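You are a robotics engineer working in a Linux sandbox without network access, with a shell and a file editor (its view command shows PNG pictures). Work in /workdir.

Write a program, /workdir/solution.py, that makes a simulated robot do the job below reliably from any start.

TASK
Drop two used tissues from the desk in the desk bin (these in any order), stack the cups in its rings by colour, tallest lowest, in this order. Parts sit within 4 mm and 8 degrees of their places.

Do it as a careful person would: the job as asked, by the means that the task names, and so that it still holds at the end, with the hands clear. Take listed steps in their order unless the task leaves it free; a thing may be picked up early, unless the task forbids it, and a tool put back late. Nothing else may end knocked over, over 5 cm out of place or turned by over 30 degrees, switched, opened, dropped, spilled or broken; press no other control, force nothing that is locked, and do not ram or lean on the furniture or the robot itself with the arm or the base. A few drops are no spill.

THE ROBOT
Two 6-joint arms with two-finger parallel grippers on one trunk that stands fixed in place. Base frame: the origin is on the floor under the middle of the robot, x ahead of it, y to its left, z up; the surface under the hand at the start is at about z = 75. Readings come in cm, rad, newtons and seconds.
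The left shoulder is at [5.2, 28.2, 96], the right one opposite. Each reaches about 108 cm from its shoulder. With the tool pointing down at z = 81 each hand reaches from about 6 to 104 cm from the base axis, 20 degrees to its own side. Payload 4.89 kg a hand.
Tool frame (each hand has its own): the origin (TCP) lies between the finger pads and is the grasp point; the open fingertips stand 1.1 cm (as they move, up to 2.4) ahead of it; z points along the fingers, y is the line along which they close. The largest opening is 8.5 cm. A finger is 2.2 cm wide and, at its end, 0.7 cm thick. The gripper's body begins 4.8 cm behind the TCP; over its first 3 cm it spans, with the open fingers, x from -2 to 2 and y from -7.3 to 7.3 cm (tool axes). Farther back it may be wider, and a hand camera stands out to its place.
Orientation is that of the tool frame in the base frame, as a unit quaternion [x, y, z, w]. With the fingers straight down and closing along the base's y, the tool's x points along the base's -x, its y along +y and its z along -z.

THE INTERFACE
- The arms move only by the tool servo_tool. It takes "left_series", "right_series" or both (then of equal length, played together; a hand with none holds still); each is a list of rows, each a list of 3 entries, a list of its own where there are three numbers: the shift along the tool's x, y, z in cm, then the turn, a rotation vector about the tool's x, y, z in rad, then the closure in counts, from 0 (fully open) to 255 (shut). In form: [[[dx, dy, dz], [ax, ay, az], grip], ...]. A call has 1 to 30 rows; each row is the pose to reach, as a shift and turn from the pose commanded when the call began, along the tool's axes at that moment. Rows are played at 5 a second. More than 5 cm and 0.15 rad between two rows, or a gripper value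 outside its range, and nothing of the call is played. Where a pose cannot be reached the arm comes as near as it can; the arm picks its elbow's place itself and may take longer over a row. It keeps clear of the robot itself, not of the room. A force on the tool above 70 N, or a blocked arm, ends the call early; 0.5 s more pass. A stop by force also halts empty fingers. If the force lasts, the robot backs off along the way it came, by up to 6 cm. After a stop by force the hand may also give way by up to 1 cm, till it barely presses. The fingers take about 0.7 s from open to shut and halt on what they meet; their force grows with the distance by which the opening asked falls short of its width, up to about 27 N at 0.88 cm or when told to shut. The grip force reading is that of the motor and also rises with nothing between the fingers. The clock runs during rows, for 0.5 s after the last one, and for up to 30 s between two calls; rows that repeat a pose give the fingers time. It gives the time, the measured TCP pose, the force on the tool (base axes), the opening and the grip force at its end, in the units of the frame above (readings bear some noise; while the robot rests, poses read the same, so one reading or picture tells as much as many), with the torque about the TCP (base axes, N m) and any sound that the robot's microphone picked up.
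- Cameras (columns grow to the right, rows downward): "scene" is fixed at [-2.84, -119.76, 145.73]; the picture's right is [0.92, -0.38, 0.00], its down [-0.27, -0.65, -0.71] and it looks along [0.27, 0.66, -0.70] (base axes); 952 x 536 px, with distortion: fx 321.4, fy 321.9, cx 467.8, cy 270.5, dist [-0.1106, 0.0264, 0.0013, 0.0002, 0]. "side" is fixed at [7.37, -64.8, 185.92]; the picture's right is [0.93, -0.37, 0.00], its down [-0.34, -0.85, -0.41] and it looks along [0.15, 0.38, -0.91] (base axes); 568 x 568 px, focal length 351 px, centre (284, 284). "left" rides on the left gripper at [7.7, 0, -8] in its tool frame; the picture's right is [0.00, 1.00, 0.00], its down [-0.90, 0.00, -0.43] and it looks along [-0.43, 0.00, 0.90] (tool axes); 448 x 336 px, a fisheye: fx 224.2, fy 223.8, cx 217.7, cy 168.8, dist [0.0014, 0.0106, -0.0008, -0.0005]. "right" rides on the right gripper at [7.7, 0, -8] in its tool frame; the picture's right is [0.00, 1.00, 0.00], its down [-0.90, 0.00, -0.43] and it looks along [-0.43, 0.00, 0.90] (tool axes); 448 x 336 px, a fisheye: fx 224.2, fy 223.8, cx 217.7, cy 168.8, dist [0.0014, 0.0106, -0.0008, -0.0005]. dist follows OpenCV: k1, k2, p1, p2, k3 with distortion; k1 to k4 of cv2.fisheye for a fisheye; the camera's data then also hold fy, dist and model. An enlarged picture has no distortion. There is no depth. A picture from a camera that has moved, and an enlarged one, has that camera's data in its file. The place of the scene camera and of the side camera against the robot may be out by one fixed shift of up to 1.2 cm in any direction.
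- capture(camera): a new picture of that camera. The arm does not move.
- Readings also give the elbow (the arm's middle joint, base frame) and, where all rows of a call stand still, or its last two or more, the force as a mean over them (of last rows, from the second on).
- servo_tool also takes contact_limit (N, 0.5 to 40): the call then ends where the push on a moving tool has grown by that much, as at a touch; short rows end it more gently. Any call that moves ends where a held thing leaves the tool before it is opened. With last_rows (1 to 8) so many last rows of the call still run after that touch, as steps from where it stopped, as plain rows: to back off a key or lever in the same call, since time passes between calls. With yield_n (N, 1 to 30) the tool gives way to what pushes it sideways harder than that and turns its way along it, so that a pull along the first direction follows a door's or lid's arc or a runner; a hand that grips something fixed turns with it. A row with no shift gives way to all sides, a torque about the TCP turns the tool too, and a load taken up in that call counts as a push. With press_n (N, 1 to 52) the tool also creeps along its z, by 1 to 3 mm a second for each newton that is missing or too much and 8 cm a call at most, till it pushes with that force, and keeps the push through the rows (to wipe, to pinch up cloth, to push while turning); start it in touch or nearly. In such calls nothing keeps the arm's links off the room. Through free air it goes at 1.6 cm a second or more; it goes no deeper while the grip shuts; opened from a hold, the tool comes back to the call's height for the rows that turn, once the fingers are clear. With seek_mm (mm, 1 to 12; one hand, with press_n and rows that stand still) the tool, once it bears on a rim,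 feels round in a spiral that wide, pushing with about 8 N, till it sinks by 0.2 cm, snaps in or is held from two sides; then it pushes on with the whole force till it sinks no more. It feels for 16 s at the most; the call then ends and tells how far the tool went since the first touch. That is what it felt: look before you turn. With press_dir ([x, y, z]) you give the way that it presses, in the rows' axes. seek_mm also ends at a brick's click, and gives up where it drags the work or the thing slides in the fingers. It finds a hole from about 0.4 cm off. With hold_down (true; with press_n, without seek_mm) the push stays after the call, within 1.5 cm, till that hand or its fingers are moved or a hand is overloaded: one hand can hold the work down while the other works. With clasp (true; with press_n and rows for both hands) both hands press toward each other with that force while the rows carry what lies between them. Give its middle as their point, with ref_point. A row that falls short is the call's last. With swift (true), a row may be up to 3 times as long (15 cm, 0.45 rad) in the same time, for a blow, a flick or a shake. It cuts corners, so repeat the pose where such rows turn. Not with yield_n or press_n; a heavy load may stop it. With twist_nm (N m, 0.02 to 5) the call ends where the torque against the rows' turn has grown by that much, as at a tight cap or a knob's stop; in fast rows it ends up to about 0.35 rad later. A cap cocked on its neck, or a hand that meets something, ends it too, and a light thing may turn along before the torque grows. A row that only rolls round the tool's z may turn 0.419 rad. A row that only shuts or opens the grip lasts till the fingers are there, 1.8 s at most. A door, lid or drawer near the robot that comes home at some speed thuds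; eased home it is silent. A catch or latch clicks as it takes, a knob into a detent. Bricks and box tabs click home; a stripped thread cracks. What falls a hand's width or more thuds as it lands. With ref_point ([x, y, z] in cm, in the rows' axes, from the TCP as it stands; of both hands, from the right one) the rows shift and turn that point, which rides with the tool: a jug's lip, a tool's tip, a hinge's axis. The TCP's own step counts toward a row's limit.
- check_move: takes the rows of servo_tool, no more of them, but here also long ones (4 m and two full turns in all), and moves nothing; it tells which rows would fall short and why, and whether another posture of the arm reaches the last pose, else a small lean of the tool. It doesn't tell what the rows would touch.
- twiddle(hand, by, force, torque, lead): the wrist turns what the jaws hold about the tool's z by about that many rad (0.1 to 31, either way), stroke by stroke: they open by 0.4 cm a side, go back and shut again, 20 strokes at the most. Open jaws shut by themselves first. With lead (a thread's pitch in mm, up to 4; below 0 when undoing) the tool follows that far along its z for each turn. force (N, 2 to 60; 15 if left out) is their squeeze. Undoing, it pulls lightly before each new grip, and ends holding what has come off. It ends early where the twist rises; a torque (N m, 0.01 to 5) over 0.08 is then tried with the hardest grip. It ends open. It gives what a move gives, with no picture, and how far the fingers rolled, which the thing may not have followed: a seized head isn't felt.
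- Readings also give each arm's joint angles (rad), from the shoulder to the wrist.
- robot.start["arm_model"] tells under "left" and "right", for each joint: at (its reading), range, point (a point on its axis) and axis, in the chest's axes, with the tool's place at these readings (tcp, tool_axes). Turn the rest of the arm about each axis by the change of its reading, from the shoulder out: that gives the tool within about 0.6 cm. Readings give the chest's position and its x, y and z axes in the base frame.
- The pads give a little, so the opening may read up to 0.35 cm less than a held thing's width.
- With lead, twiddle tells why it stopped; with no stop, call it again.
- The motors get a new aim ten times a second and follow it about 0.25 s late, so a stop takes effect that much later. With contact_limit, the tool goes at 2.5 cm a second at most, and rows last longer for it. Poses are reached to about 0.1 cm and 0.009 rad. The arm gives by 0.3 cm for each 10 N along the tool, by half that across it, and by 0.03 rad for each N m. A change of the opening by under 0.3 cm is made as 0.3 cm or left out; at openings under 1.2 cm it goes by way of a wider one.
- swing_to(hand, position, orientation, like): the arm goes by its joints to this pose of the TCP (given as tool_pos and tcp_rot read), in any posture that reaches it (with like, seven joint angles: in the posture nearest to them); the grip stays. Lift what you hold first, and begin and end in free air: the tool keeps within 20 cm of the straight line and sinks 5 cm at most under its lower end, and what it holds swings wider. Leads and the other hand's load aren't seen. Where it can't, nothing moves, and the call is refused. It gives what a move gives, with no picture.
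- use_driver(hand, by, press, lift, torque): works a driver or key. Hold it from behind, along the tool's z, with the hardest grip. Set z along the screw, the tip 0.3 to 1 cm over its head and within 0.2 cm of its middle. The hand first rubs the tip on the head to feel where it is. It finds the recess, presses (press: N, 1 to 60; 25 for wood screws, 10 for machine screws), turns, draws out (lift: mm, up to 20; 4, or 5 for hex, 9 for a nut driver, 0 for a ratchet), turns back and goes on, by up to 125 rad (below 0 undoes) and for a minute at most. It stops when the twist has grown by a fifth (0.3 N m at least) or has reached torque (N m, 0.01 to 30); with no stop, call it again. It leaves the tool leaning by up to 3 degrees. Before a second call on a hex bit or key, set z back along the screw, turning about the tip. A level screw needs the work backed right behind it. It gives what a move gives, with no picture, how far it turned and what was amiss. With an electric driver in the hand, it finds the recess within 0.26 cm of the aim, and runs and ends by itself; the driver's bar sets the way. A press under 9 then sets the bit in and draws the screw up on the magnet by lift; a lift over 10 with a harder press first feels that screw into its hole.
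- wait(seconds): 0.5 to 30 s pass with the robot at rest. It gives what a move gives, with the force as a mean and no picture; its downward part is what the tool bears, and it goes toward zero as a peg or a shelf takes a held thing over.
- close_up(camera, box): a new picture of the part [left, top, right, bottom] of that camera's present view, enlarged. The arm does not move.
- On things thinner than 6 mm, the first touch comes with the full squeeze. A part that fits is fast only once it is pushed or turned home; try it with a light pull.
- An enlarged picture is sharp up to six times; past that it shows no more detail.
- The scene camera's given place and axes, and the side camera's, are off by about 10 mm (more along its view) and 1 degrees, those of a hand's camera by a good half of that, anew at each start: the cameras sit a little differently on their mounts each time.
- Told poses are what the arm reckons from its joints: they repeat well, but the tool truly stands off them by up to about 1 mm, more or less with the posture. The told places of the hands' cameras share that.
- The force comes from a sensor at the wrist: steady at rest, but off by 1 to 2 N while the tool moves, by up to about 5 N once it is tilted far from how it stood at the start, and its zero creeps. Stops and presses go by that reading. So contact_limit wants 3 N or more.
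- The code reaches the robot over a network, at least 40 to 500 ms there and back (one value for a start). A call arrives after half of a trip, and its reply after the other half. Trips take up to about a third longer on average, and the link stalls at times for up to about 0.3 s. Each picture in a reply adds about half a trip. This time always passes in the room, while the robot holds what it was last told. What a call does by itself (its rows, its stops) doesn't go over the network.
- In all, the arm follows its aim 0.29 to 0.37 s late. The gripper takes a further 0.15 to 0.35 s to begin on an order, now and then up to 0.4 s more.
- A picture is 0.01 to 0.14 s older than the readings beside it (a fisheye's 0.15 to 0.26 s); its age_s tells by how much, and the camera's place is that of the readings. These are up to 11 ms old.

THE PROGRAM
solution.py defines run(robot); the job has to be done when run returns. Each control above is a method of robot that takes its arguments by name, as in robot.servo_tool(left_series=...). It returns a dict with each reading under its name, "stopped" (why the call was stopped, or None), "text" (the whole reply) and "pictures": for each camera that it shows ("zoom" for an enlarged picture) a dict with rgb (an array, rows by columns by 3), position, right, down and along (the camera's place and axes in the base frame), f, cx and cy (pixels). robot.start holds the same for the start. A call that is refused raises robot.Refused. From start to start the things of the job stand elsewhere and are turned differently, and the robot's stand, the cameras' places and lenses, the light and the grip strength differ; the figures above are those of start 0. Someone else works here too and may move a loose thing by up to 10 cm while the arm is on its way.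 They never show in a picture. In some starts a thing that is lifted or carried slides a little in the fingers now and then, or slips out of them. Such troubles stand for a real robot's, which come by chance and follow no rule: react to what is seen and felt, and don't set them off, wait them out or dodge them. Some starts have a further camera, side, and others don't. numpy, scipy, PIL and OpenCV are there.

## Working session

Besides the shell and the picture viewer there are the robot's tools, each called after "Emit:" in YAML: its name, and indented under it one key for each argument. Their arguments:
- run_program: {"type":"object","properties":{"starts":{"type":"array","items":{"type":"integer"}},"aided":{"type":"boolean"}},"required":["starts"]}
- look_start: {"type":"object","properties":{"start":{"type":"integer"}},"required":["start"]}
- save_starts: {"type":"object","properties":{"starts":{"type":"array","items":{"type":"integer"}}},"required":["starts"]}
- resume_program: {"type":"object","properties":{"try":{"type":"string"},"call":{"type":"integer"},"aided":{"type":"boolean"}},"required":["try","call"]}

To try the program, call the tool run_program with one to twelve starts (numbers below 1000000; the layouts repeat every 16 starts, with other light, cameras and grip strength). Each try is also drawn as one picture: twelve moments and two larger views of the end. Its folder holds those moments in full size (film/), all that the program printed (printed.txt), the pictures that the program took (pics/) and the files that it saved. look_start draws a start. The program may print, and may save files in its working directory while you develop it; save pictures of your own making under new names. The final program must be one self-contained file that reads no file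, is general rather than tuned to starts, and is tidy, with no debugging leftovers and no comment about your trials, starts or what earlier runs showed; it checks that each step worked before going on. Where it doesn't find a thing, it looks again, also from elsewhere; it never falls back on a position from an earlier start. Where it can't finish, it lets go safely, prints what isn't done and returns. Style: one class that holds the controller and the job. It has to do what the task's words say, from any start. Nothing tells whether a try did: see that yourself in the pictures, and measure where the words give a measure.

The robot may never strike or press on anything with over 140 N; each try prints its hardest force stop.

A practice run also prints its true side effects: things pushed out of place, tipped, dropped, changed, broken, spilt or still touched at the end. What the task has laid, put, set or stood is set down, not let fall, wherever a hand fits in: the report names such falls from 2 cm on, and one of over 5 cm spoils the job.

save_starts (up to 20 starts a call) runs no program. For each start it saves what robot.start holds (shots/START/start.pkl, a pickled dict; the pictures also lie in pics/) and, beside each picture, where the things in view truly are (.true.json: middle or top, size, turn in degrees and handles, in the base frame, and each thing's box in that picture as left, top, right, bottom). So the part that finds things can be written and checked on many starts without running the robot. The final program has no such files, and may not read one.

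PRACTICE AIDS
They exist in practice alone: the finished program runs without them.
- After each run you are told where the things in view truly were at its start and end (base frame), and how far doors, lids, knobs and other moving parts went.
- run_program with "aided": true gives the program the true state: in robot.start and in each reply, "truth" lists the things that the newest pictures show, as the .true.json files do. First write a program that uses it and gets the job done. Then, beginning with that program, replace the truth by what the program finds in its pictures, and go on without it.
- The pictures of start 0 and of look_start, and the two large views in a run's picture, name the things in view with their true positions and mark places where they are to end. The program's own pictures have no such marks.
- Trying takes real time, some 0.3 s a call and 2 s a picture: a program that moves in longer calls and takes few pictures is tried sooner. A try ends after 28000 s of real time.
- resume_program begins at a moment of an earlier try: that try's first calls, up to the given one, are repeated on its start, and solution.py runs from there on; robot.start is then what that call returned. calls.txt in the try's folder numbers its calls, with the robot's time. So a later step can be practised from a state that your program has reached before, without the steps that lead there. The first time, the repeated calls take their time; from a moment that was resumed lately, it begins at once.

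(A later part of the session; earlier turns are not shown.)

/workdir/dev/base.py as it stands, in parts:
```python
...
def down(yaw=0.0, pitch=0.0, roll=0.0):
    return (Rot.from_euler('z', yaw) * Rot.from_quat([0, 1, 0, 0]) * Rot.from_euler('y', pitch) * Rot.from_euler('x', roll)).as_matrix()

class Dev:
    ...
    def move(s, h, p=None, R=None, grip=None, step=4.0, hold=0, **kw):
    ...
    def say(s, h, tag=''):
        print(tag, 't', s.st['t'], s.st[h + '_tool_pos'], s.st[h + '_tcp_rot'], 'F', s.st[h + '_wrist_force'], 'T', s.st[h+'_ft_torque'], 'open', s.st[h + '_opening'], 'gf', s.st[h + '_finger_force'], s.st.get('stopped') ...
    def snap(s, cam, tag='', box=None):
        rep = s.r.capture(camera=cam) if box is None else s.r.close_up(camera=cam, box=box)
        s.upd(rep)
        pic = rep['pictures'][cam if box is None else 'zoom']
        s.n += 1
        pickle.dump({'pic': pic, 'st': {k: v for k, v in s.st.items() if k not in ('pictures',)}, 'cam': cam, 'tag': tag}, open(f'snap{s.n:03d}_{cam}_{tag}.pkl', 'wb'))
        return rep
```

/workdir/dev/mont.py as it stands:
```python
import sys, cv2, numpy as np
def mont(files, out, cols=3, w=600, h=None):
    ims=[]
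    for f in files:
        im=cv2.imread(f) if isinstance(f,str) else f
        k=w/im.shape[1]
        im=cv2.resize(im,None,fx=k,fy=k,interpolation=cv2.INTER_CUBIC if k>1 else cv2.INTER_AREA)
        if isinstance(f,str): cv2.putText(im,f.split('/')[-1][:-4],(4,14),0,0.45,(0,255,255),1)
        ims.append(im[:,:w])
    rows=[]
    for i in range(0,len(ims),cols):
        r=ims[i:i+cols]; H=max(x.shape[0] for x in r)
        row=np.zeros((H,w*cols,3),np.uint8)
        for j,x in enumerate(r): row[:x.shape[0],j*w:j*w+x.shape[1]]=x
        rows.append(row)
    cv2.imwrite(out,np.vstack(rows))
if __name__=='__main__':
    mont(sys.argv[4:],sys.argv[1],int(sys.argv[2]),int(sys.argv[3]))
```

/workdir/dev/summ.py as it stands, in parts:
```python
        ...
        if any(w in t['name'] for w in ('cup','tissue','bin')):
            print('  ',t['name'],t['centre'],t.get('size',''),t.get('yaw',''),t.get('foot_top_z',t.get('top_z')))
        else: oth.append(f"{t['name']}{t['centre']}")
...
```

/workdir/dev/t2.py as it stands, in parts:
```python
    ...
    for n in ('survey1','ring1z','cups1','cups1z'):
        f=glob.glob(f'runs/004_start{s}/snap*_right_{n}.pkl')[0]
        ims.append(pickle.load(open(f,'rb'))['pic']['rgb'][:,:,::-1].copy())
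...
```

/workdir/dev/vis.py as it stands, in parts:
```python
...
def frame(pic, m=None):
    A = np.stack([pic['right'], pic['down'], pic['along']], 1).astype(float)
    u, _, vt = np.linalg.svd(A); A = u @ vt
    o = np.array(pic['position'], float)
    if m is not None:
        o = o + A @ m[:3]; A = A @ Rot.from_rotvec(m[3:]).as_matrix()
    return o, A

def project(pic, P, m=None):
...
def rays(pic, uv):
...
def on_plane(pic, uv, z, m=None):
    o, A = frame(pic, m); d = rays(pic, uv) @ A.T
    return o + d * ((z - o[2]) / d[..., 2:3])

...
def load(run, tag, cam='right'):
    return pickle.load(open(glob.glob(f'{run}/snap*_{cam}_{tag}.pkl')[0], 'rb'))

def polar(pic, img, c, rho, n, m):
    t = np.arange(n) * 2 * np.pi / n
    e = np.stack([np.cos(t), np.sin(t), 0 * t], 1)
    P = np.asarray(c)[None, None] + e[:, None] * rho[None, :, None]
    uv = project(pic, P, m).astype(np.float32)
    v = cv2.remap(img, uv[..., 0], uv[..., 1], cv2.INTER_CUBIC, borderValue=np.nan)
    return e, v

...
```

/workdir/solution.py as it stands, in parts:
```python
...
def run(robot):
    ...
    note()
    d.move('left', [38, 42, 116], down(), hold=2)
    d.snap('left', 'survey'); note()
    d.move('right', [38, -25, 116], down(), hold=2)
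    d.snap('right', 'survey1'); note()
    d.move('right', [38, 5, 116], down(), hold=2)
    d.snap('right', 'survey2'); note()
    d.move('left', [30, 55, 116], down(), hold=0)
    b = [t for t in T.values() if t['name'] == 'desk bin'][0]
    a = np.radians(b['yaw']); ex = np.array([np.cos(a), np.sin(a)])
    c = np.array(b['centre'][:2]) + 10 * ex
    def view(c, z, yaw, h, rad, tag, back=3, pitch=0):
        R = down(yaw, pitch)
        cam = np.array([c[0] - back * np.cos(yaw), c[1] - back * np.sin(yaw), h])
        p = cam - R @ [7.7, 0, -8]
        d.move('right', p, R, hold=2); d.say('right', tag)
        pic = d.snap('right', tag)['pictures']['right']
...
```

```bash
cd /workdir; cat >> dev/vis.py <<'E'

def peak(g, i):
    i = np.clip(i, 1, g.shape[1] - 2); j = np.arange(len(g))
    a, b, c = g[j, i - 1], g[j, i], g[j, i + 1]
    return i + np.clip(0.5 * (a - c) / np.minimum(a - 2 * b + c, -1e-9), -1, 1)

def ridge_points(pic, c, r, m, w=0.5, n=72):
    img = pic['rgb'].astype(np.float32)[..., 1:].mean(2)
    step = 0.04; k = 8
    rho = r + np.arange(-w - k * step, w + k * step + 1e-6, step)
    e, v = polar(pic, img, c, rho, n * 3, m)
    e = e[1::3]; v = v.reshape(n, 3, -1).mean(1)
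    ok = np.isfinite(v).all(1); v = np.nan_to_num(v)
    v = gaussian_filter1d(v, 1.0, axis=1)
    mid = v[:, k:-k]; a = v[:, :-2 * k]; b = v[:, 2 * k:]
    s = (mid - np.maximum(a, b)) / (mid + 10)
    q = s.argmax(1) + k; ok &= s.max(1) > 0.04
    g = np.gradient(v, axis=1); off = np.arange(len(rho))[None] - q[:, None]
    lo = peak(g, np.where((off <= 0) & (off >= -k), g, -1e9).argmax(1))
    hi = peak(-g, np.where((off >= 0) & (off <= k), -g, -1e9).argmax(1))
    j = np.nonzero(ok)[0]
    return j, rho[0] + step * lo[j], rho[0] + step * hi[j], e

def edge_points(pic, c, r, m, w, kind, n=72):
    rgb = pic['rgb'].astype(np.float32)
    img = rgb[..., 0]
    step = 0.04; k = 4
    rho = r + np.arange(-w - k * step, w + k * step + 1e-6, step)
    e, v = polar(pic, img, c, rho, n * 3, m)
    e = e[1::3]; v = v.reshape(n, 3, -1).mean(1)
    ok = np.isfinite(v).all(1); v = np.nan_to_num(v)
    g = -gaussian_filter1d(v, 1.0, axis=1, order=1)
    q = g[:, k:-k].argmax(1) + k
    o, A = frame(pic, m)
    ok &= ((o - (c + r * e)) * e).sum(1) < 0
    ok &= g.max(1) > 1.0
    j = np.nonzero(ok)[0]
    return j, rho[0] + step * peak(g, q)[j], e
E
cat > dev/t3.py <<'E'
import sys; sys.path.insert(0,'dev')
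from vis import *
from mont import mont
for s in (0,3,5,6,24):
    run=f'runs/004_start{s}'
    T=pickle.load(open(run+'/truth.pkl','rb'))
    cups=[t for t in T if 'cup' in t['name']]
    pics=[load(run,f'cups{k}z')['pic'] for k in range(3)]+[load(run,'survey1')['pic'],load(run,'survey2')['pic']]
    C=np.array([[*t['centre'][:2],t['foot_top_z'][1]-0.12] for t in cups]); C0=C.copy()
    r=np.array([t['size'][0]/2-0.05 for t in cups])
    m=np.zeros(6)
    for it,w in enumerate((1.2,0.5,0.25,0.2)):
        obs=[]
        for pic in pics:
            for k in range(5):
                j,lo,hi,e=ridge_points(pic,C[k],r[k],m,w)
                if len(j)<30: continue
                uv=project(pic,C[k]+e[j]*((lo+hi)/2)[:,None],m)
                obs.append((pic,k,rays(pic,uv),np.median(hi-lo)))
        def res(x):
            m=x[:6]; Cc=x[6:21].reshape(5,3); rr=x[21:]
            out=[]
            for pic,k,d,_ in obs:
                o,A=frame(pic,m); D=d@A.T; p=o+D*((Cc[k,2]-o[2])/D[:,2:3])
                out.append((np.linalg.norm(p[:,:2]-Cc[k,:2],axis=1)-rr[k])/(0.1 if 'model' in pic else 0.05))
            out.append(m[:3]/0.5); out.append(m[3:]/0.01); out.append((Cc[:,2]-C0[:,2])/0.05)
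            return np.concatenate(out)
        sol=least_squares(res,np.r_[m,C.ravel(),r],loss='soft_l1',x_scale='jac')
        m=sol.x[:6]; C=sol.x[6:21].reshape(5,3); r=sol.x[21:]
    print(s,'m',m[:3].round(2),np.degrees(m[3:]).round(2),'res',(np.median(abs(sol.fun))*0.05).round(3),'r',r.round(3))
    print('   err',(C-C0).round(2).tolist())
    pickle.dump(m,open(run+'/m.pkl','wb'))
    b=[t for t in T if t['name']=='desk bin'][0]; a=np.radians(b['yaw']); E=np.array([[np.cos(a),np.sin(a),0],[-np.sin(a),np.cos(a),0]]); bc=np.array([*b['centre'][:2],0])
    pics=[load(run,f'ring{k}z')['pic'] for k in range(3)]
    for y,z,rr in ((5,79.5,3.5),(-5,78,3.15)):
        x=np.r_[bc+10.2*E[0]+y*E[1]+[0,0,z+(b['centre'][2]-79.6)],rr]
        for w in (0.6,0.3,0.15):
            obs=[]
            for pic in pics:
                j,rho,e=edge_points(pic,x[:3],x[3],m,w,0)
                obs.append((pic,project(pic,x[:3]+e[j]*rho[:,None],m)))
            def res(x): return np.concatenate([np.linalg.norm(on_plane(pic,uv,x[2],m)[:,:2]-x[:2],axis=1)-x[3] for pic,uv in obs])/0.03
            sol=least_squares(res,x,loss='cauchy'); x=sol.x
        print('   ring',(E@(x[:3]-bc)).round(2),x[2:].round(2),b['foot_top_z'],(np.median(abs(sol.fun))*0.03).round(3))
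E
time python3 dev/t3.py
```

```text
0 m [ 0.19 -0.25  0.86] [-0.26 -0.19 -0.39] res 0.011 r [3.696 3.699 3.063 3.063 3.06 ]
   err [[-0.03, 0.05, 0.0], [0.02, 0.07, -0.01], [0.03, 0.04, 0.02], [-0.07, -0.01, -0.0], [0.02, 0.1, 0.01]]
   ring [10.98  4.94] [78.76  3.45] [75.0, 84.3] 0.006
   ring [10.95 -5.05] [77.97  3.1 ] [75.0, 84.3] 0.006
3 m [-0.55 -0.14 -0.91] [ 0.15  0.   -0.4 ] res 0.011 r [3.708 3.706 3.067 3.069 3.064]
   err [[-0.05, 0.03, 0.03], [-0.08, 0.04, -0.03], [-0.07, 0.01, 0.01], [-0.06, 0.04, 0.01], [-0.08, 0.04, -0.03]]
   ring [11.09  4.96] [78.84  3.47] [75.0, 84.8] 0.007
   ring [11.08 -5.09] [78.43  3.11] [75.0, 84.8] 0.006
5 m [-0.13 -0.75  0.15] [-0.36  0.02  0.93] res 0.016 r [3.716 3.716 3.075 3.074 3.068]
   err [[-0.0, -0.0, -0.01], [0.05, -0.12, -0.01], [0.02, -0.06, 0.02], [0.02, -0.03, -0.01], [0.01, -0.08, 0.02]]
   ring [10.9  5.1] [78.82  3.46] [75.0, 84.6] 0.004
   ring [10.98 -4.96] [78.15  3.11] [75.0, 84.6] 0.005
6 m [-0.15 -0.76 -1.15] [-0.23  0.34  0.36] res 0.013 r [3.697 3.7   3.06  3.06  3.06 ]
   err [[-0.0, 0.11, 0.02], [0.03, 0.04, -0.02], [0.02, 0.1, 0.01], [0.03, 0.11, -0.01], [0.01, 0.12, -0.0]]
   ring [10.97  4.91] [78.95  3.44] [75.0, 84.3] 0.008
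   ring [11.06 -5.03] [78.11  3.1 ] [75.0, 84.3] 0.013
24 m [ 0.15 -0.11 -0.34] [-0.37  0.29 -0.78] res 0.012 r [3.715 3.716 3.075 3.08  3.075]
   err [[0.01, 0.08, 0.05], [-0.03, 0.04, -0.02], [-0.02, 0.04, 0.01], [0.08, 0.12, -0.02], [0.08, 0.04, -0.03]]
   ring [11.07  5.07] [78.76  3.49] [75.0, 84.6] 0.003
   ring [11.05 -5.04] [77.96  3.13] [75.0, 84.6] 0.007
real	0m5.948s
user	0m9.826s
sys	0m0.113s
```

```bash
cd /workdir; cat >> dev/base.py <<'E'

import sys; sys.path.insert(0, '/workdir/dev')
from vis import project
LOG = []
def log(*a):
    open('log.txt', 'a').write(' '.join(str(x) for x in a) + '\n')
def _say(s, h, tag=''):
    log(tag, 't', s.st['t'], s.st[h + '_tool_pos'], 'F', s.st[h + '_wrist_force'], 'open', s.st[h + '_opening'], 'gf', s.st[h + '_finger_force'], s.st.get('stopped'))
Dev.say = _say
def _zoom(s, cam, c, rad, tag):
    pic = s.r.start['pictures'][cam]
    uv = project(pic, np.array(c, float)); k = pic['f'] * rad / np.linalg.norm(np.array(c) - pic['position'])
    s.snap(cam, tag, [int(uv[0] - k), int(uv[1] - k), int(uv[0] + k), int(uv[1] + k)])
Dev.zoom = _zoom
def _things(s, word):
    return [t for t in s.last_truth if word in t['name']]
Dev.things = _things
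E
cat dev/base.py > solution.py; cat >> solution.py <<'E'
def run(robot):
    d = Dev(robot)
    h = 'right'
    for g in (10, 20, 30, 40, 50, 60, 70, 80, 90, 100, 128, 160, 200, 230, 255, 0):
        d.move(h, grip=g, hold=2); log(g, d.st[h + '_opening'], d.st[h + '_finger_force'], d.st['t'])
    d.move('left', [35, 45, 116], down())
    T = robot.start['truth']
    b = [t for t in T if t['name'] == 'desk bin'][0]
    a = np.radians(b['yaw']); E = np.array([[np.cos(a), np.sin(a)], [-np.sin(a), np.cos(a)]])
    white = b['centre'][:2] + 11 * E[0] + 5 * E[1]; brown = white - 10 * E[1]
    cups = sorted([t for t in T if 'cup' in t['name']], key=lambda t: -t['size'][2])
    tops = {0: 75.4, 1: 75.4}
    for k, c in enumerate(cups):
        xy = c['centre'][:2]; top = c['foot_top_z'][1]; w = k < 2
        yaw = 0
        d.move(h, [*xy, 100], down(yaw), grip=0 if w else 30)
        d.move(h, [*xy, top + 4], down(yaw), hold=1)
        d.snap(h, f'pre{k}')
        d.move(h, [*xy, top - 0.3], down(yaw), step=1, hold=1, contact_limit=4); d.say(h, f'down{k}')
        for g in ((30, 40, 50, 60) if w else (70, 80, 90, 100)):
            d.move(h, grip=g, hold=3); d.say(h, f' grip{g}')
        d.zoom('side', [*xy, top], 11, f'grip{k}')
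        d.move(h, [*xy, 102], down(yaw), hold=2); d.say(h, 'lifted')
        d.snap(h, f'held{k}'); log([(t['name'], t['centre'], t['tilt'], t['size']) for t in d.things('cup')])
        g = white if w else brown
        d.move(h, [*g, 102], down(yaw), hold=1)
        hh = c['size'][2]
        d.move(h, [*g, (88 if k == 1 else 83) + hh], down(yaw), hold=1)
        d.move(h, [*g, 75 + hh - 0.5], down(yaw), step=0.5, contact_limit=3); d.say(h, 'put')
        d.zoom('side', [*g, 84], 11, f'put{k}')
        d.snap(h, f'put{k}'); log([(t['name'], t['centre'], t['tilt'], t['foot_top_z']) for t in d.things('cup')])
        d.move(h, grip=0 if w else 40, hold=3); d.say(h, 'open')
        d.move(h, [*g, 100], down(yaw))
        d.zoom('side', [*g, 84], 11, f'done{k}'); log([(t['name'], t['centre'], t['tilt'], t['foot_top_z']) for t in d.things('cup')], g.round(2))
E
```

```text
(no output)
```

Emit:
run_program:
  starts: [11]
  aided: true

```text
start 11: the program ran to its end; ended at 200 s after 112 calls; force stops 0; side effects: none; picture: runs/005_start11/film.png
truly, at the start (base frame, cm): used tissue middle [49.0, 39.4, 76.1], its own corners [[43.3, 43.0, 79.3], [43.0, 32.5, 75.2], [56.3, 33.8, 78.4], [56.3, 47.1, 75.0]], 75% lying open; desk bin middle [48.5, 0.3, 79.6], turned -92.0 degrees; used tissue middle [47.6, 22.3, 76.7], its own corners [[39.4, 29.7, 75.0], [43.0, 20.9, 77.2], [53.2, 15.5, 78.1], [51.9, 25.0, 78.3]], 61% lying open; tall used paper cup middle [62.6, -23.8, 80.8], turned -161.0 degrees; short used paper cup middle [42.2, -40.4, 79.8], turned -174.0 degrees; used coffee cup middle [45.3, -29.0, 78.0], turned -112.0 degrees; used coffee cup middle [57.2, -37.5, 78.0], turned -107.0 degrees; used coffee cup middle [53.9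, -52.6, 78.0], turned -108.0 degrees; bottle cap middle [85.5, -38.7, 94.0], turned -90.0 degrees; large notebook middle [72.5, 17.1, 75.2], turned -118.0 degrees; large notebook cover middle [73.7, 17.3, 75.5], turned to -0.0 degrees (shut 0.0, open 175.0); drinking bottle middle [85.5, -38.5, 84.5], turned -90.0 degrees; charging plug middle [66.5, -46.9, 75.4], turned 90.0 degrees; forward arrow key middle [87.1, -17.0, 76.6], slid to -0.0 (shut 0.0, open 0.1); down arrow key middle [87.1, -15.1, 76.6], slid to -0.0 (shut 0.0, open 0.1); click pad middle [81.8, -2.7, 76.6], slid to -0.0 (shut 0.0, open 0.1)
truly, at the end (base frame, cm): used tissue middle [49.0, 39.4, 76.1], its own corners [[43.3, 43.0, 79.3], [43.0, 32.5, 75.2], [56.3, 33.8, 78.4], [56.3, 47.1, 75.0]], 75% lying open; desk bin middle [48.4, 0.4, 79.6], turned -93.0 degrees; used tissue middle [47.6, 22.4, 76.7], its own corners [[39.3, 29.8, 75.0], [43.0, 21.0, 77.2], [53.3, 15.4, 77.9], [51.9, 25.2, 78.3]], 62% lying open; tall used paper cup middle [53.0, -10.9, 81.6], turned -162.0 degrees; short used paper cup middle [53.0, -10.9, 85.8], turned -173.0 degrees; used coffee cup middle [43.1, -10.4, 78.8], turned -110.0 degrees; used coffee cup middle [43.1, -10.4, 81.2], turned -107.0 degrees; used coffee cup middle [43.1, -10.4, 83.5], turned -107.0 degrees
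truly, parts that move: large notebook cover turns from 0 (shut) to 175 (open) degrees: -0 at the start, -0 to -0 on the way, -0 at the end; forward arrow key slides from 0 (shut) to 1 (open) mm: -0 at the start, -0 to -0 on the way, -0 at the end; down arrow key slides from 0 (shut) to 1 (open) mm: -0 at the start, -0 to -0 on the way, -0 at the end; click pad slides from 0 (shut) to 1 (open) mm: -0 at the start, -0 to -0 on the way, -0 at the end; up arrow key slides from 0 (shut) to 1 (open) mm: -0 at the start, -0 to -0 on the way, -0 at the end; back arrow key slides from 0 (shut) to 1 (open) mm: -0 at the start, -0 to -0 on the way, -0 at the end; end key slides from 0 (shut) to 1 (open) mm: -0 at the start, -0 to -0 on the way, -0 at the end; second alt key slides from 0 (shut) to 1 (open) mm: -0 at the start, -0 to -0 on the way, -0 at the end
```

```bash
cd /workdir; R=$(ls -d runs/*/ | tail -1); cat $R/log.txt | sed 's/used //g; s/paper cup//g; s/ cup//g'; python3 dev/mont.py v/a.png 6 320 $(ls $R/pics/*.png | grep -v 000_)
```

```text
10 8.23 0.0 1.4
20 7.85 0.0 3.0
30 7.51 0.1 4.7
40 7.25 0.0 6.2
50 6.84 0.0 7.8
60 6.53 0.0 9.4
70 6.24 0.0 11.0
80 5.83 0.1 12.6
90 5.52 0.1 14.2
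100 5.24 0.0 15.8
128 4.24 0.0 18.0
160 3.12 0.1 20.2
200 1.84 0.0 22.2
230 0.89 0.0 24.2
255 0.0 30.4 26.2
0 8.52 0.1 28.7
down0 t 38.2 [62.58, -23.77, 86.21] F [0.1, 0.0, 0.3] open 8.52 gf 0.0 None
 grip30 t 40.3 [62.57, -23.77, 86.21] F [-0.2, 0.5, 0.1] open 7.51 gf 0.0 None
 grip40 t 42.2 [62.57, -23.77, 86.22] F [-0.1, 0.2, 0.2] open 7.25 gf 0.8 None
 grip50 t 44.3 [62.57, -23.78, 86.25] F [0.1, 0.1, 1.3] open 6.79 gf 0.9 None
 grip60 t 46.6 [62.58, -23.8, 86.29] F [0.0, -0.2, 1.7] open 6.6 gf 2.4 None
lifted t 49.3 [62.57, -23.8, 101.89] F [-0.2, -0.1, -0.1] open 6.55 gf 2.1 None
[('tall ', [62.6, -23.8, 96.4], 0, [7.4, 7.4, 11.5]), ('short ', [42.2, -40.4, 79.8], 0, [7.4, 7.4, 9.6]), ('coffee', [45.3, -29.0, 78.0], 0, [6.1, 6.1, 6.0]), ('coffee', [57.2, -37.5, 78.0], 0, [6.1, 6.1, 6.0]), ('coffee', [53.9, -52.6, 78.0], 0, [6.1, 6.1, 6.0])]
put t 58.1 [53.11, -10.86, 86.95] F [0.1, -0.7, -0.1] open 6.55 gf 1.6 stopped in row 18 (right hand): the force on the tool changed by as much as was asked; the commanded pose now lies on the row's line, as far along as the tool got
[('tall ', [53.1, -10.9, 81.8], 0, [76.0, 87.5]), ('short ', [42.2, -40.4, 79.8], 0, [75.0, 84.6]), ('coffee', [45.3, -29.0, 78.0], 0, [75.0, 81.0]), ('coffee', [57.2, -37.5, 78.0], 0, [75.0, 81.0]), ('coffee', [53.9, -52.6, 78.0], 0, [75.0, 81.0])]
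open t 61.5 [53.11, -10.86, 86.99] F [-0.3, -0.5, -0.4] open 8.52 gf 0.1 None
[('tall ', [53.1, -10.8, 81.6], 0, [75.8, 87.3]), ('short ', [42.2, -40.4, 79.8], 0, [75.0, 84.6]), ('coffee', [45.3, -29.0, 78.0], 0, [75.0, 81.0]), ('coffee', [57.2, -37.5, 78.0], 0, [75.0, 81.0]), ('coffee', [53.9, -52.6, 78.0], 0, [75.0, 81.0])] [ 53.11 -10.87]
down1 t 71.6 [42.19, -40.38, 84.28] F [-0.4, -0.6, 0.3] open 8.52 gf 0.1 None
 grip30 t 73.9 [42.19, -40.39, 84.28] F [-0.2, -0.4, 0.5] open 7.51 gf 0.0 None
 grip40 t 75.7 [42.19, -40.39, 84.29] F [0.0, -0.4, 0.4] open 7.25 gf 0.8 None
 grip50 t 77.9 [42.19, -40.39, 84.31] F [-0.3, -0.1, 1.3] open 6.79 gf 0.8 None
 grip60 t 80.1 [42.17, -40.41, 84.35] F [-0.3, 0.0, 1.9] open 6.55 gf 2.4 None
lifted t 83.0 [42.12, -40.36, 101.93] F [0.0, 0.2, -0.8] open 6.55 gf 2.3 None
[('tall ', [53.1, -10.8, 81.6], 0, [7.4, 7.4, 11.5]), ('short ', [42.2, -40.4, 97.4], 1, [7.4, 7.4, 9.6]), ('coffee', [45.3, -29.0, 78.0], 0, [6.1, 6.1, 6.0]), ('coffee', [57.2, -37.5, 78.0], 0, [6.1, 6.1, 6.0]), ('coffee', [53.9, -52.6, 78.0], 0, [6.1, 6.1, 6.0])]
put t 92.3 [53.14, -10.86, 89.96] F [0.0, -0.2, -0.8] open 6.55 gf 3.0 stopped in row 18 (right hand): the force on the tool changed by as much as was asked; the commanded pose now lies on the row's line, as far along as the tool got
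[('tall ', [53.1, -11.0, 81.6], 0, [75.8, 87.4]), ('short ', [53.1, -11.0, 85.7], 2, [80.7, 90.7]), ('coffee', [45.3, -29.0, 78.0], 0, [75.0, 81.0]), ('coffee', [57.2, -37.5, 78.0], 0, [75.0, 81.0]), ('coffee', [53.9, -52.6, 78.0], 0, [75.0, 81.0])]
open t 95.9 [53.13, -10.86, 89.98] F [-0.1, 0.0, -0.2] open 8.52 gf 0.1 None
[('tall ', [53.1, -11.0, 81.6], 0, [75.8, 87.3]), ('short ', [53.1, -11.0, 85.7], 1, [80.8, 90.6]), ('coffee', [45.3, -29.0, 78.0], 0, [75.0, 81.0]), ('coffee', [57.2, -37.5, 78.0], 0, [75.0, 81.0]), ('coffee', [53.9, -52.6, 78.0], 0, [75.0, 81.0])] [ 53.11 -10.87]
down2 t 105.4 [45.29, -29.02, 80.76] F [-0.1, 0.1, 0.0] open 7.51 gf 0.0 None
 grip70 t 107.6 [45.29, -29.02, 80.77] F [0.0, 0.1, 0.1] open 6.24 gf 0.1 None
 grip80 t 109.5 [45.29, -29.02, 80.79] F [0.0, -0.1, 0.5] open 5.83 gf 0.8 None
 grip90 t 111.7 [45.29, -29.02, 80.77] F [0.0, -0.2, 1.6] open 5.52 gf 1.7 None
 grip100 t 113.8 [45.31, -29.01, 80.82] F [0.0, 0.3, 2.3] open 5.24 gf 3.4 None
lifted t 117.0 [45.21, -29.04, 101.93] F [0.5, -0.3, -0.5] open 5.24 gf 3.4 None
[('tall ', [53.1, -11.0, 81.6], 0, [7.4, 7.4, 11.5]), ('short ', [53.1, -11.0, 85.7], 1, [7.4, 7.4, 9.6]), ('coffee', [45.2, -29.0, 99.1], 0, [6.1, 6.1, 6.0]), ('coffee', [57.2, -37.5, 78.0], 0, [6.1, 6.1, 6.0]), ('coffee', [53.9, -52.6, 78.0], 0, [6.1, 6.1, 6.0])]
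put t 125.9 [43.17, -10.46, 82.13] F [0.0, -0.4, 0.3] open 5.24 gf 3.3 stopped in row 17 (right hand): the force on the tool changed by as much as was asked; the commanded pose now lies on the row's line, as far along as the tool got
[('tall ', [53.1, -11.0, 81.6], 0, [75.8, 87.3]), ('short ', [53.1, -11.0, 85.7], 1, [80.8, 90.6]), ('coffee', [43.1, -10.5, 79.3], 0, [76.3, 82.3]), ('coffee', [57.2, -37.5, 78.0], 0, [75.0, 81.0]), ('coffee', [53.9, -52.6, 78.0], 0, [75.0, 81.0])]
open t 129.4 [43.16, -10.55, 82.15] F [-0.4, -3.2, 1.1] open 7.15 gf 0.0 None
[('tall ', [53.0, -10.9, 81.6], 0, [75.8, 87.3]), ('short ', [53.0, -10.9, 85.8], 1, [80.9, 90.6]), ('coffee', [43.1, -10.4, 78.8], 0, [75.8, 81.8]), ('coffee', [57.2, -37.5, 78.0], 0, [75.0, 81.0]), ('coffee', [53.9, -52.6, 78.0], 0, [75.0, 81.0])] [ 43.12 -10.52]
down3 t 140.2 [57.3, -37.51, 80.72] F [0.1, -1.0, 0.1] open 7.48 gf 0.1 None
 grip70 t 142.4 [57.29, -37.51, 80.72] F [-0.1, -0.5, 0.1] open 6.19 gf 0.1 None
 grip80 t 144.1 [57.29, -37.51, 80.76] F [0.6, -0.7, 1.0] open 5.71 gf 0.3 None
 grip90 t 145.9 [57.28, -37.51, 80.7] F [0.1, -0.2, 0.2] open 6.12 gf 1.9 stopped in row 4 (right hand): the held thing left the tool; the commanded pose is now the measured one
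 grip100 t 147.7 [57.26, -37.51, 80.81] F [0.1, -0.2, 2.8] open 5.21 gf 3.8 None
lifted t 150.9 [57.2, -37.47, 101.94] F [0.4, -0.1, -0.4] open 5.21 gf 3.3 None
[('tall ', [53.0, -10.9, 81.6], 0, [7.4, 7.4, 11.5]), ('short ', [53.0, -10.9, 85.8], 1, [7.4, 7.4, 9.6]), ('coffee', [43.1, -10.4, 78.8], 0, [6.1, 6.1, 6.0]), ('coffee', [57.1, -37.5, 99.1], 0, [6.1, 6.1, 6.0]), ('coffee', [53.9, -52.6, 78.0], 0, [6.1, 6.1, 6.0])]
put t 159.6 [43.18, -10.53, 84.16] F [0.1, -0.4, -0.2] open 5.21 gf 3.8 stopped in row 12 (right hand): the force on the tool changed by as much as was asked; the commanded pose now lies on the row's line, as far along as the tool got
[('tall ', [53.0, -10.9, 81.6], 0, [75.8, 87.3]), ('short ', [53.0, -10.9, 85.8], 1, [80.9, 90.6]), ('coffee', [43.1, -10.5, 78.8], 0, [75.8, 81.8]), ('coffee', [43.1, -10.5, 81.6], 0, [78.6, 84.7]), ('coffee', [53.9, -52.6, 78.0], 0, [75.0, 81.0])]
open t 162.9 [43.18, -10.53, 84.19] F [0.1, -0.2, 0.0] open 7.15 gf 0.0 None
[('tall ', [53.0, -10.9, 81.6], 0, [75.8, 87.3]), ('short ', [53.0, -10.9, 85.8], 1, [80.9, 90.6]), ('coffee', [43.1, -10.5, 78.8], 0, [75.8, 81.8]), ('coffee', [43.1, -10.5, 81.2], 0, [78.2, 84.2]), ('coffee', [53.9, -52.6, 78.0], 0, [75.0, 81.0])] [ 43.12 -10.52]
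down4 t 173.9 [53.91, -52.57, 80.79] F [0.3, -0.1, 0.1] open 7.56 gf 0.0 None
 grip70 t 176.1 [53.91, -52.6, 80.68] F [-0.3, -0.1, 0.3] open 6.17 gf 0.1 None
 grip80 t 177.9 [53.91, -52.6, 80.7] F [0.1, -0.4, 0.9] open 5.88 gf 1.0 None
 grip90 t 179.9 [53.92, -52.58, 80.77] F [0.0, -0.3, 2.0] open 5.47 gf 2.3 None
 grip100 t 182.1 [53.92, -52.58, 80.81] F [0.2, -0.2, 1.5] open 5.28 gf 3.3 None
lifted t 185.2 [53.92, -52.5, 101.95] F [0.1, 0.0, 0.1] open 5.24 gf 2.8 None
[('tall ', [53.0, -10.9, 81.6], 0, [7.4, 7.4, 11.5]), ('short ', [53.0, -10.9, 85.8], 1, [7.4, 7.4, 9.6]), ('coffee', [43.1, -10.5, 78.8], 0, [6.1, 6.1, 6.0]), ('coffee', [43.1, -10.5, 81.2], 0, [6.1, 6.1, 6.0]), ('coffee', [53.9, -52.5, 99.2], 0, [6.1, 6.1, 6.0])]
put t 193.8 [43.2, -10.51, 86.26] F [-0.3, 0.2, 1.6] open 5.28 gf 3.5 stopped in row 8 (right hand): the force on the tool changed by as much as was asked; the commanded pose now lies on the row's line, as far along as the tool got
[('tall ', [53.0, -10.9, 81.6], 0, [75.8, 87.3]), ('short ', [53.0, -10.9, 85.8], 1, [80.9, 90.6]), ('coffee', [43.1, -10.5, 78.8], 1, [75.8, 81.9]), ('coffee', [43.2, -10.5, 81.2], 1, [78.1, 84.3]), ('coffee', [43.2, -10.5, 83.5], 1, [80.4, 86.6])]
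open t 197.4 [43.19, -10.52, 86.27] F [0.1, 0.3, 0.2] open 7.25 gf 0.0 None
[('tall ', [53.0, -10.9, 81.6], 0, [75.8, 87.3]), ('short ', [53.0, -10.9, 85.8], 1, [80.9, 90.7]), ('coffee', [43.1, -10.4, 78.8], 0, [75.8, 81.8]), ('coffee', [43.1, -10.4, 81.2], 0, [78.2, 84.2]), ('coffee', [43.1, -10.4, 83.5], 0, [80.4, 86.5])] [ 43.12 -10.52]
```

View /workdir/v/a.png

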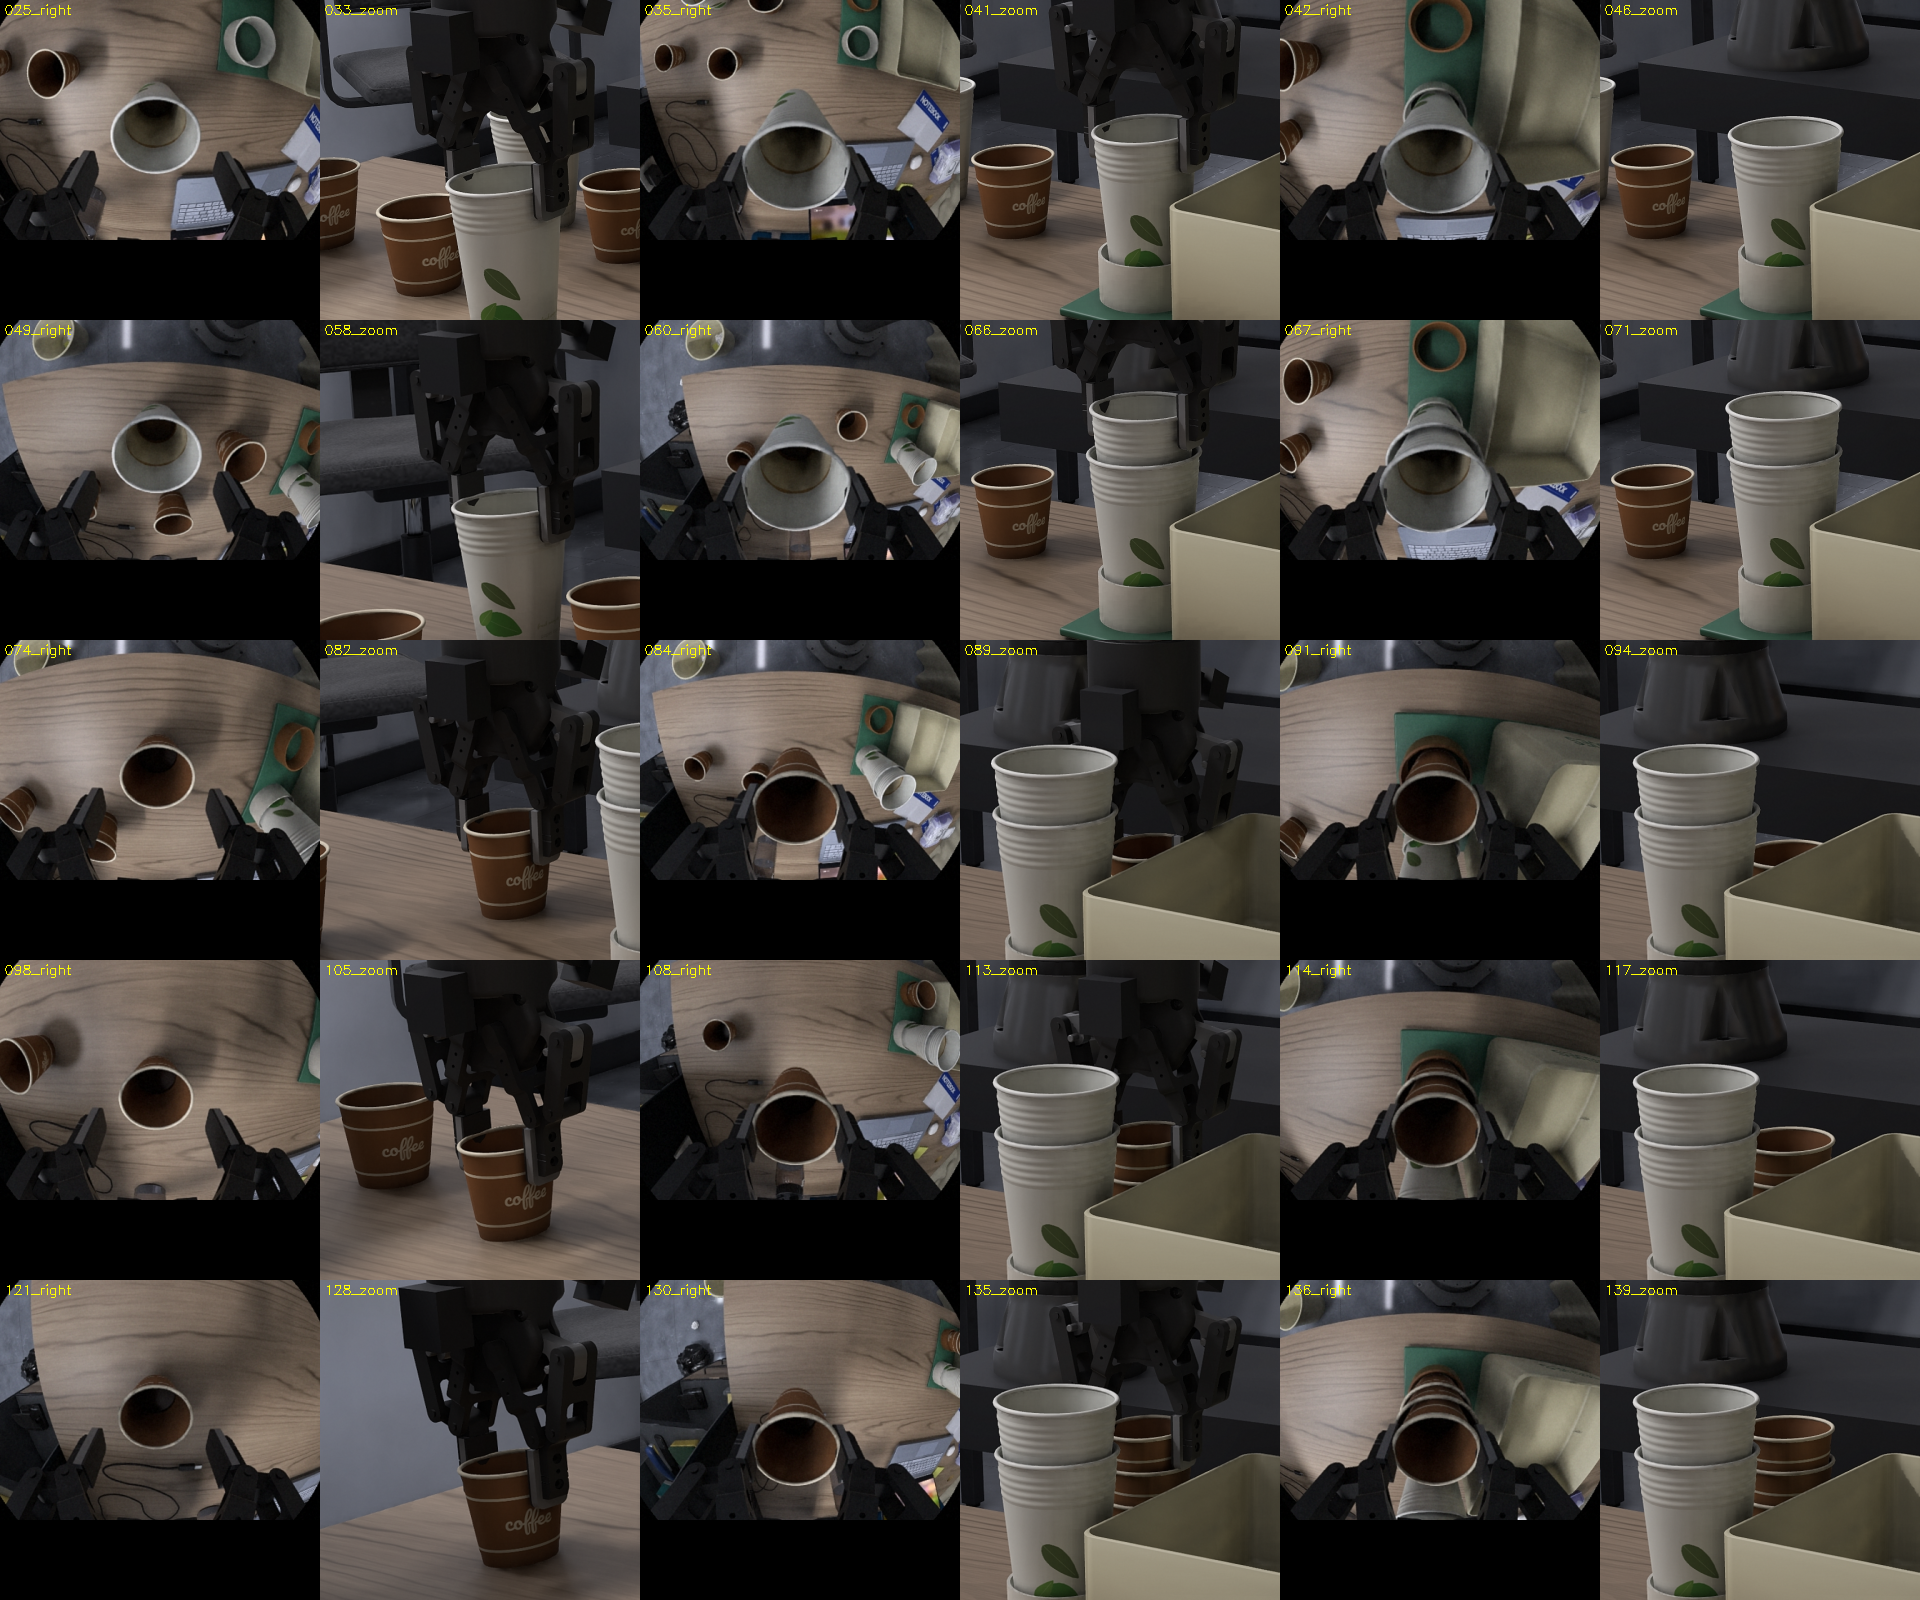

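```bash
cd /workdir; cat dev/base.py > solution.py; cat >> solution.py <<'E'
def run(robot):
    d = Dev(robot)
    h = 'left'
    T = robot.start['truth']
    pic = robot.start['pictures']['side']
    P = np.array([60, -5, 105.]); v = pic['position'] - P; yaw = np.arctan2(v[1], v[0])
    d.move('left', [35, 45, 116], down())
    for k, (y, g) in enumerate(((0, 0), (0, 55), (0, 95), (np.pi / 2, 95))):
        d.move('right', P, down(yaw + y), grip=g, hold=3)
        d.zoom('side', P + [0, 0, 7], 12, f'shape{k}')
    d.move('right', [40, -35, 115], down(), grip=0)
    b = [t for t in T if t['name'] == 'desk bin'][0]
    a = np.radians(b['yaw']); E = np.array([[np.cos(a), np.sin(a)], [-np.sin(a), np.cos(a)]])
    mid = b['centre'][:2] - 4.4 * E[0]
    for k, t in enumerate([t for t in T if 'tissue' in t['name']]):
        xy = t['centre'][:2]
        d.move(h, [*xy, 100], down(), grip=0)
        d.move(h, [*xy, 82], down())
        d.snap(h, f'pre{k}')
        d.move(h, [*xy, 77.6], down(), step=0.5, contact_limit=4); d.say(h, 'down')
        d.zoom('side', [*xy, 80], 12, f'down{k}')
        d.move(h, grip=255, hold=4); d.say(h, 'shut')
        d.zoom('side', [*xy, 80], 12, f'shut{k}')
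        d.move(h, [*xy, 100], down(), step=2, hold=2); d.say(h, 'up')
        d.zoom('side', [*xy, 98], 14, f'up{k}')
        d.snap(h, f'held{k}'); log(d.things('tissue'))
        d.move(h, [*mid, 100], down(), step=3); d.say(h, 'over')
        d.move(h, [*mid, 83], down(), step=1, contact_limit=4); d.say(h, 'in')
        d.zoom('side', [*mid, 84], 16, f'in{k}')
        d.move(h, grip=60, hold=5); d.say(h, 'open')
        d.move(h, [*mid, 105], down(), step=3)
        d.snap(h, f'done{k}'); log(d.things('tissue'))
        d.zoom('scene', [*mid, 80], 16, f'done{k}')
E
```

```text
(no output)
```

Emit:
run_program:
  starts: [11]
  aided: true

```text
start 11: the program ran to its end; ended at 88 s after 44 calls; force stops 0; side effects: none; picture: runs/006_start11/film.png
truly, at the start (base frame, cm): used tissue middle [49.0, 39.4, 76.1], its own corners [[43.3, 43.0, 79.3], [43.0, 32.5, 75.2], [56.3, 33.8, 78.4], [56.3, 47.1, 75.0]], 75% lying open; desk bin middle [48.5, 0.3, 79.6], turned -92.0 degrees; used tissue middle [47.6, 22.3, 76.7], its own corners [[39.4, 29.7, 75.0], [43.0, 20.9, 77.2], [53.2, 15.5, 78.1], [51.9, 25.0, 78.3]], 61% lying open; tall used paper cup middle [62.6, -23.8, 80.8], turned -161.0 degrees; short used paper cup middle [42.2, -40.4, 79.8], turned -174.0 degrees; used coffee cup middle [45.3, -29.0, 78.0], turned -112.0 degrees; used coffee cup middle [57.2, -37.5, 78.0], turned -107.0 degrees; used coffee cup middle [53.9, -52.6, 78.0], turned -108.0 degrees; bottle cap middle [85.5, -38.7, 94.0], turned -90.0 degrees; large notebook middle [72.5, 17.1, 75.2], turned -118.0 degrees; large notebook cover middle [73.7, 17.3, 75.5], turned to -0.0 degrees (shut 0.0, open 175.0); drinking bottle middle [85.5, -38.5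, 84.5], turned -90.0 degrees; charging plug middle [66.5, -46.9, 75.4], turned 90.0 degrees; forward arrow key middle [87.1, -17.0, 76.6], slid to -0.0 (shut 0.0, open 0.1); down arrow key middle [87.1, -15.1, 76.6], slid to -0.0 (shut 0.0, open 0.1); click pad middle [81.8, -2.7, 76.6], slid to -0.0 (shut 0.0, open 0.1)
truly, at the end (base frame, cm): used tissue middle [48.7, 4.3, 77.5], its own corners [[43.6, 3.0, 79.7], [47.1, -1.9, 77.6], [54.5, 3.5, 80.7], [53.8, 11.1, 76.2]], 41% lying open; desk bin middle [48.5, 0.3, 79.6], turned -92.0 degrees; used tissue middle [47.4, 22.5, 76.4], its own corners [[39.2, 30.2, 75.0], [42.6, 21.0, 77.1], [53.5, 15.8, 78.0], [51.6, 25.0, 77.8]], 65% lying open; tall used paper cup middle [62.6, -23.8, 80.8], turned -161.0 degrees; short used paper cup middle [42.2, -40.4, 79.8], turned -174.0 degrees; used coffee cup middle [45.3, -29.0, 78.0], turned -112.0 degrees; used coffee cup middle [57.2, -37.5, 78.0], turned -107.0 degrees; used coffee cup middle [53.9, -52.6, 78.0], turned -108.0 degrees; large notebook middle [72.5, 17.1, 75.2], turned -118.0 degrees; large notebook cover middle [73.7, 17.3, 75.5], turned to -0.0 degrees (shut 0.0, open 175.0); click pad middle [81.8, -2.7, 76.6], slid to -0.0 (shut 0.0, open 0.1)
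truly, parts that move: large notebook cover turns from 0 (shut) to 175 (open) degrees: -0 at the start, -0 to -0 on the way, -0 at the end; forward arrow key slides from 0 (shut) to 1 (open) mm: -0 at the start, -0 to -0 on the way, -0 at the end; down arrow key slides from 0 (shut) to 1 (open) mm: -0 at the start, -0 to -0 on the way, -0 at the end; click pad slides from 0 (shut) to 1 (open) mm: -0 at the start, -0 to -0 on the way, -0 at the end; up arrow key slides from 0 (shut) to 1 (open) mm: -0 at the start, -0 to -0 on the way, -0 at the end; back arrow key slides from 0 (shut) to 1 (open) mm: -0 at the start, -0 to -0 on the way, -0 at the end; space key slides from 0 (shut) to 1 (open) mm: -0 at the start, -0 to -0 on the way, -0 at the end; second alt key slides from 0 (shut) to 1 (open) mm: -0 at the start, -0 to -0 on the way, -0 at the end
```

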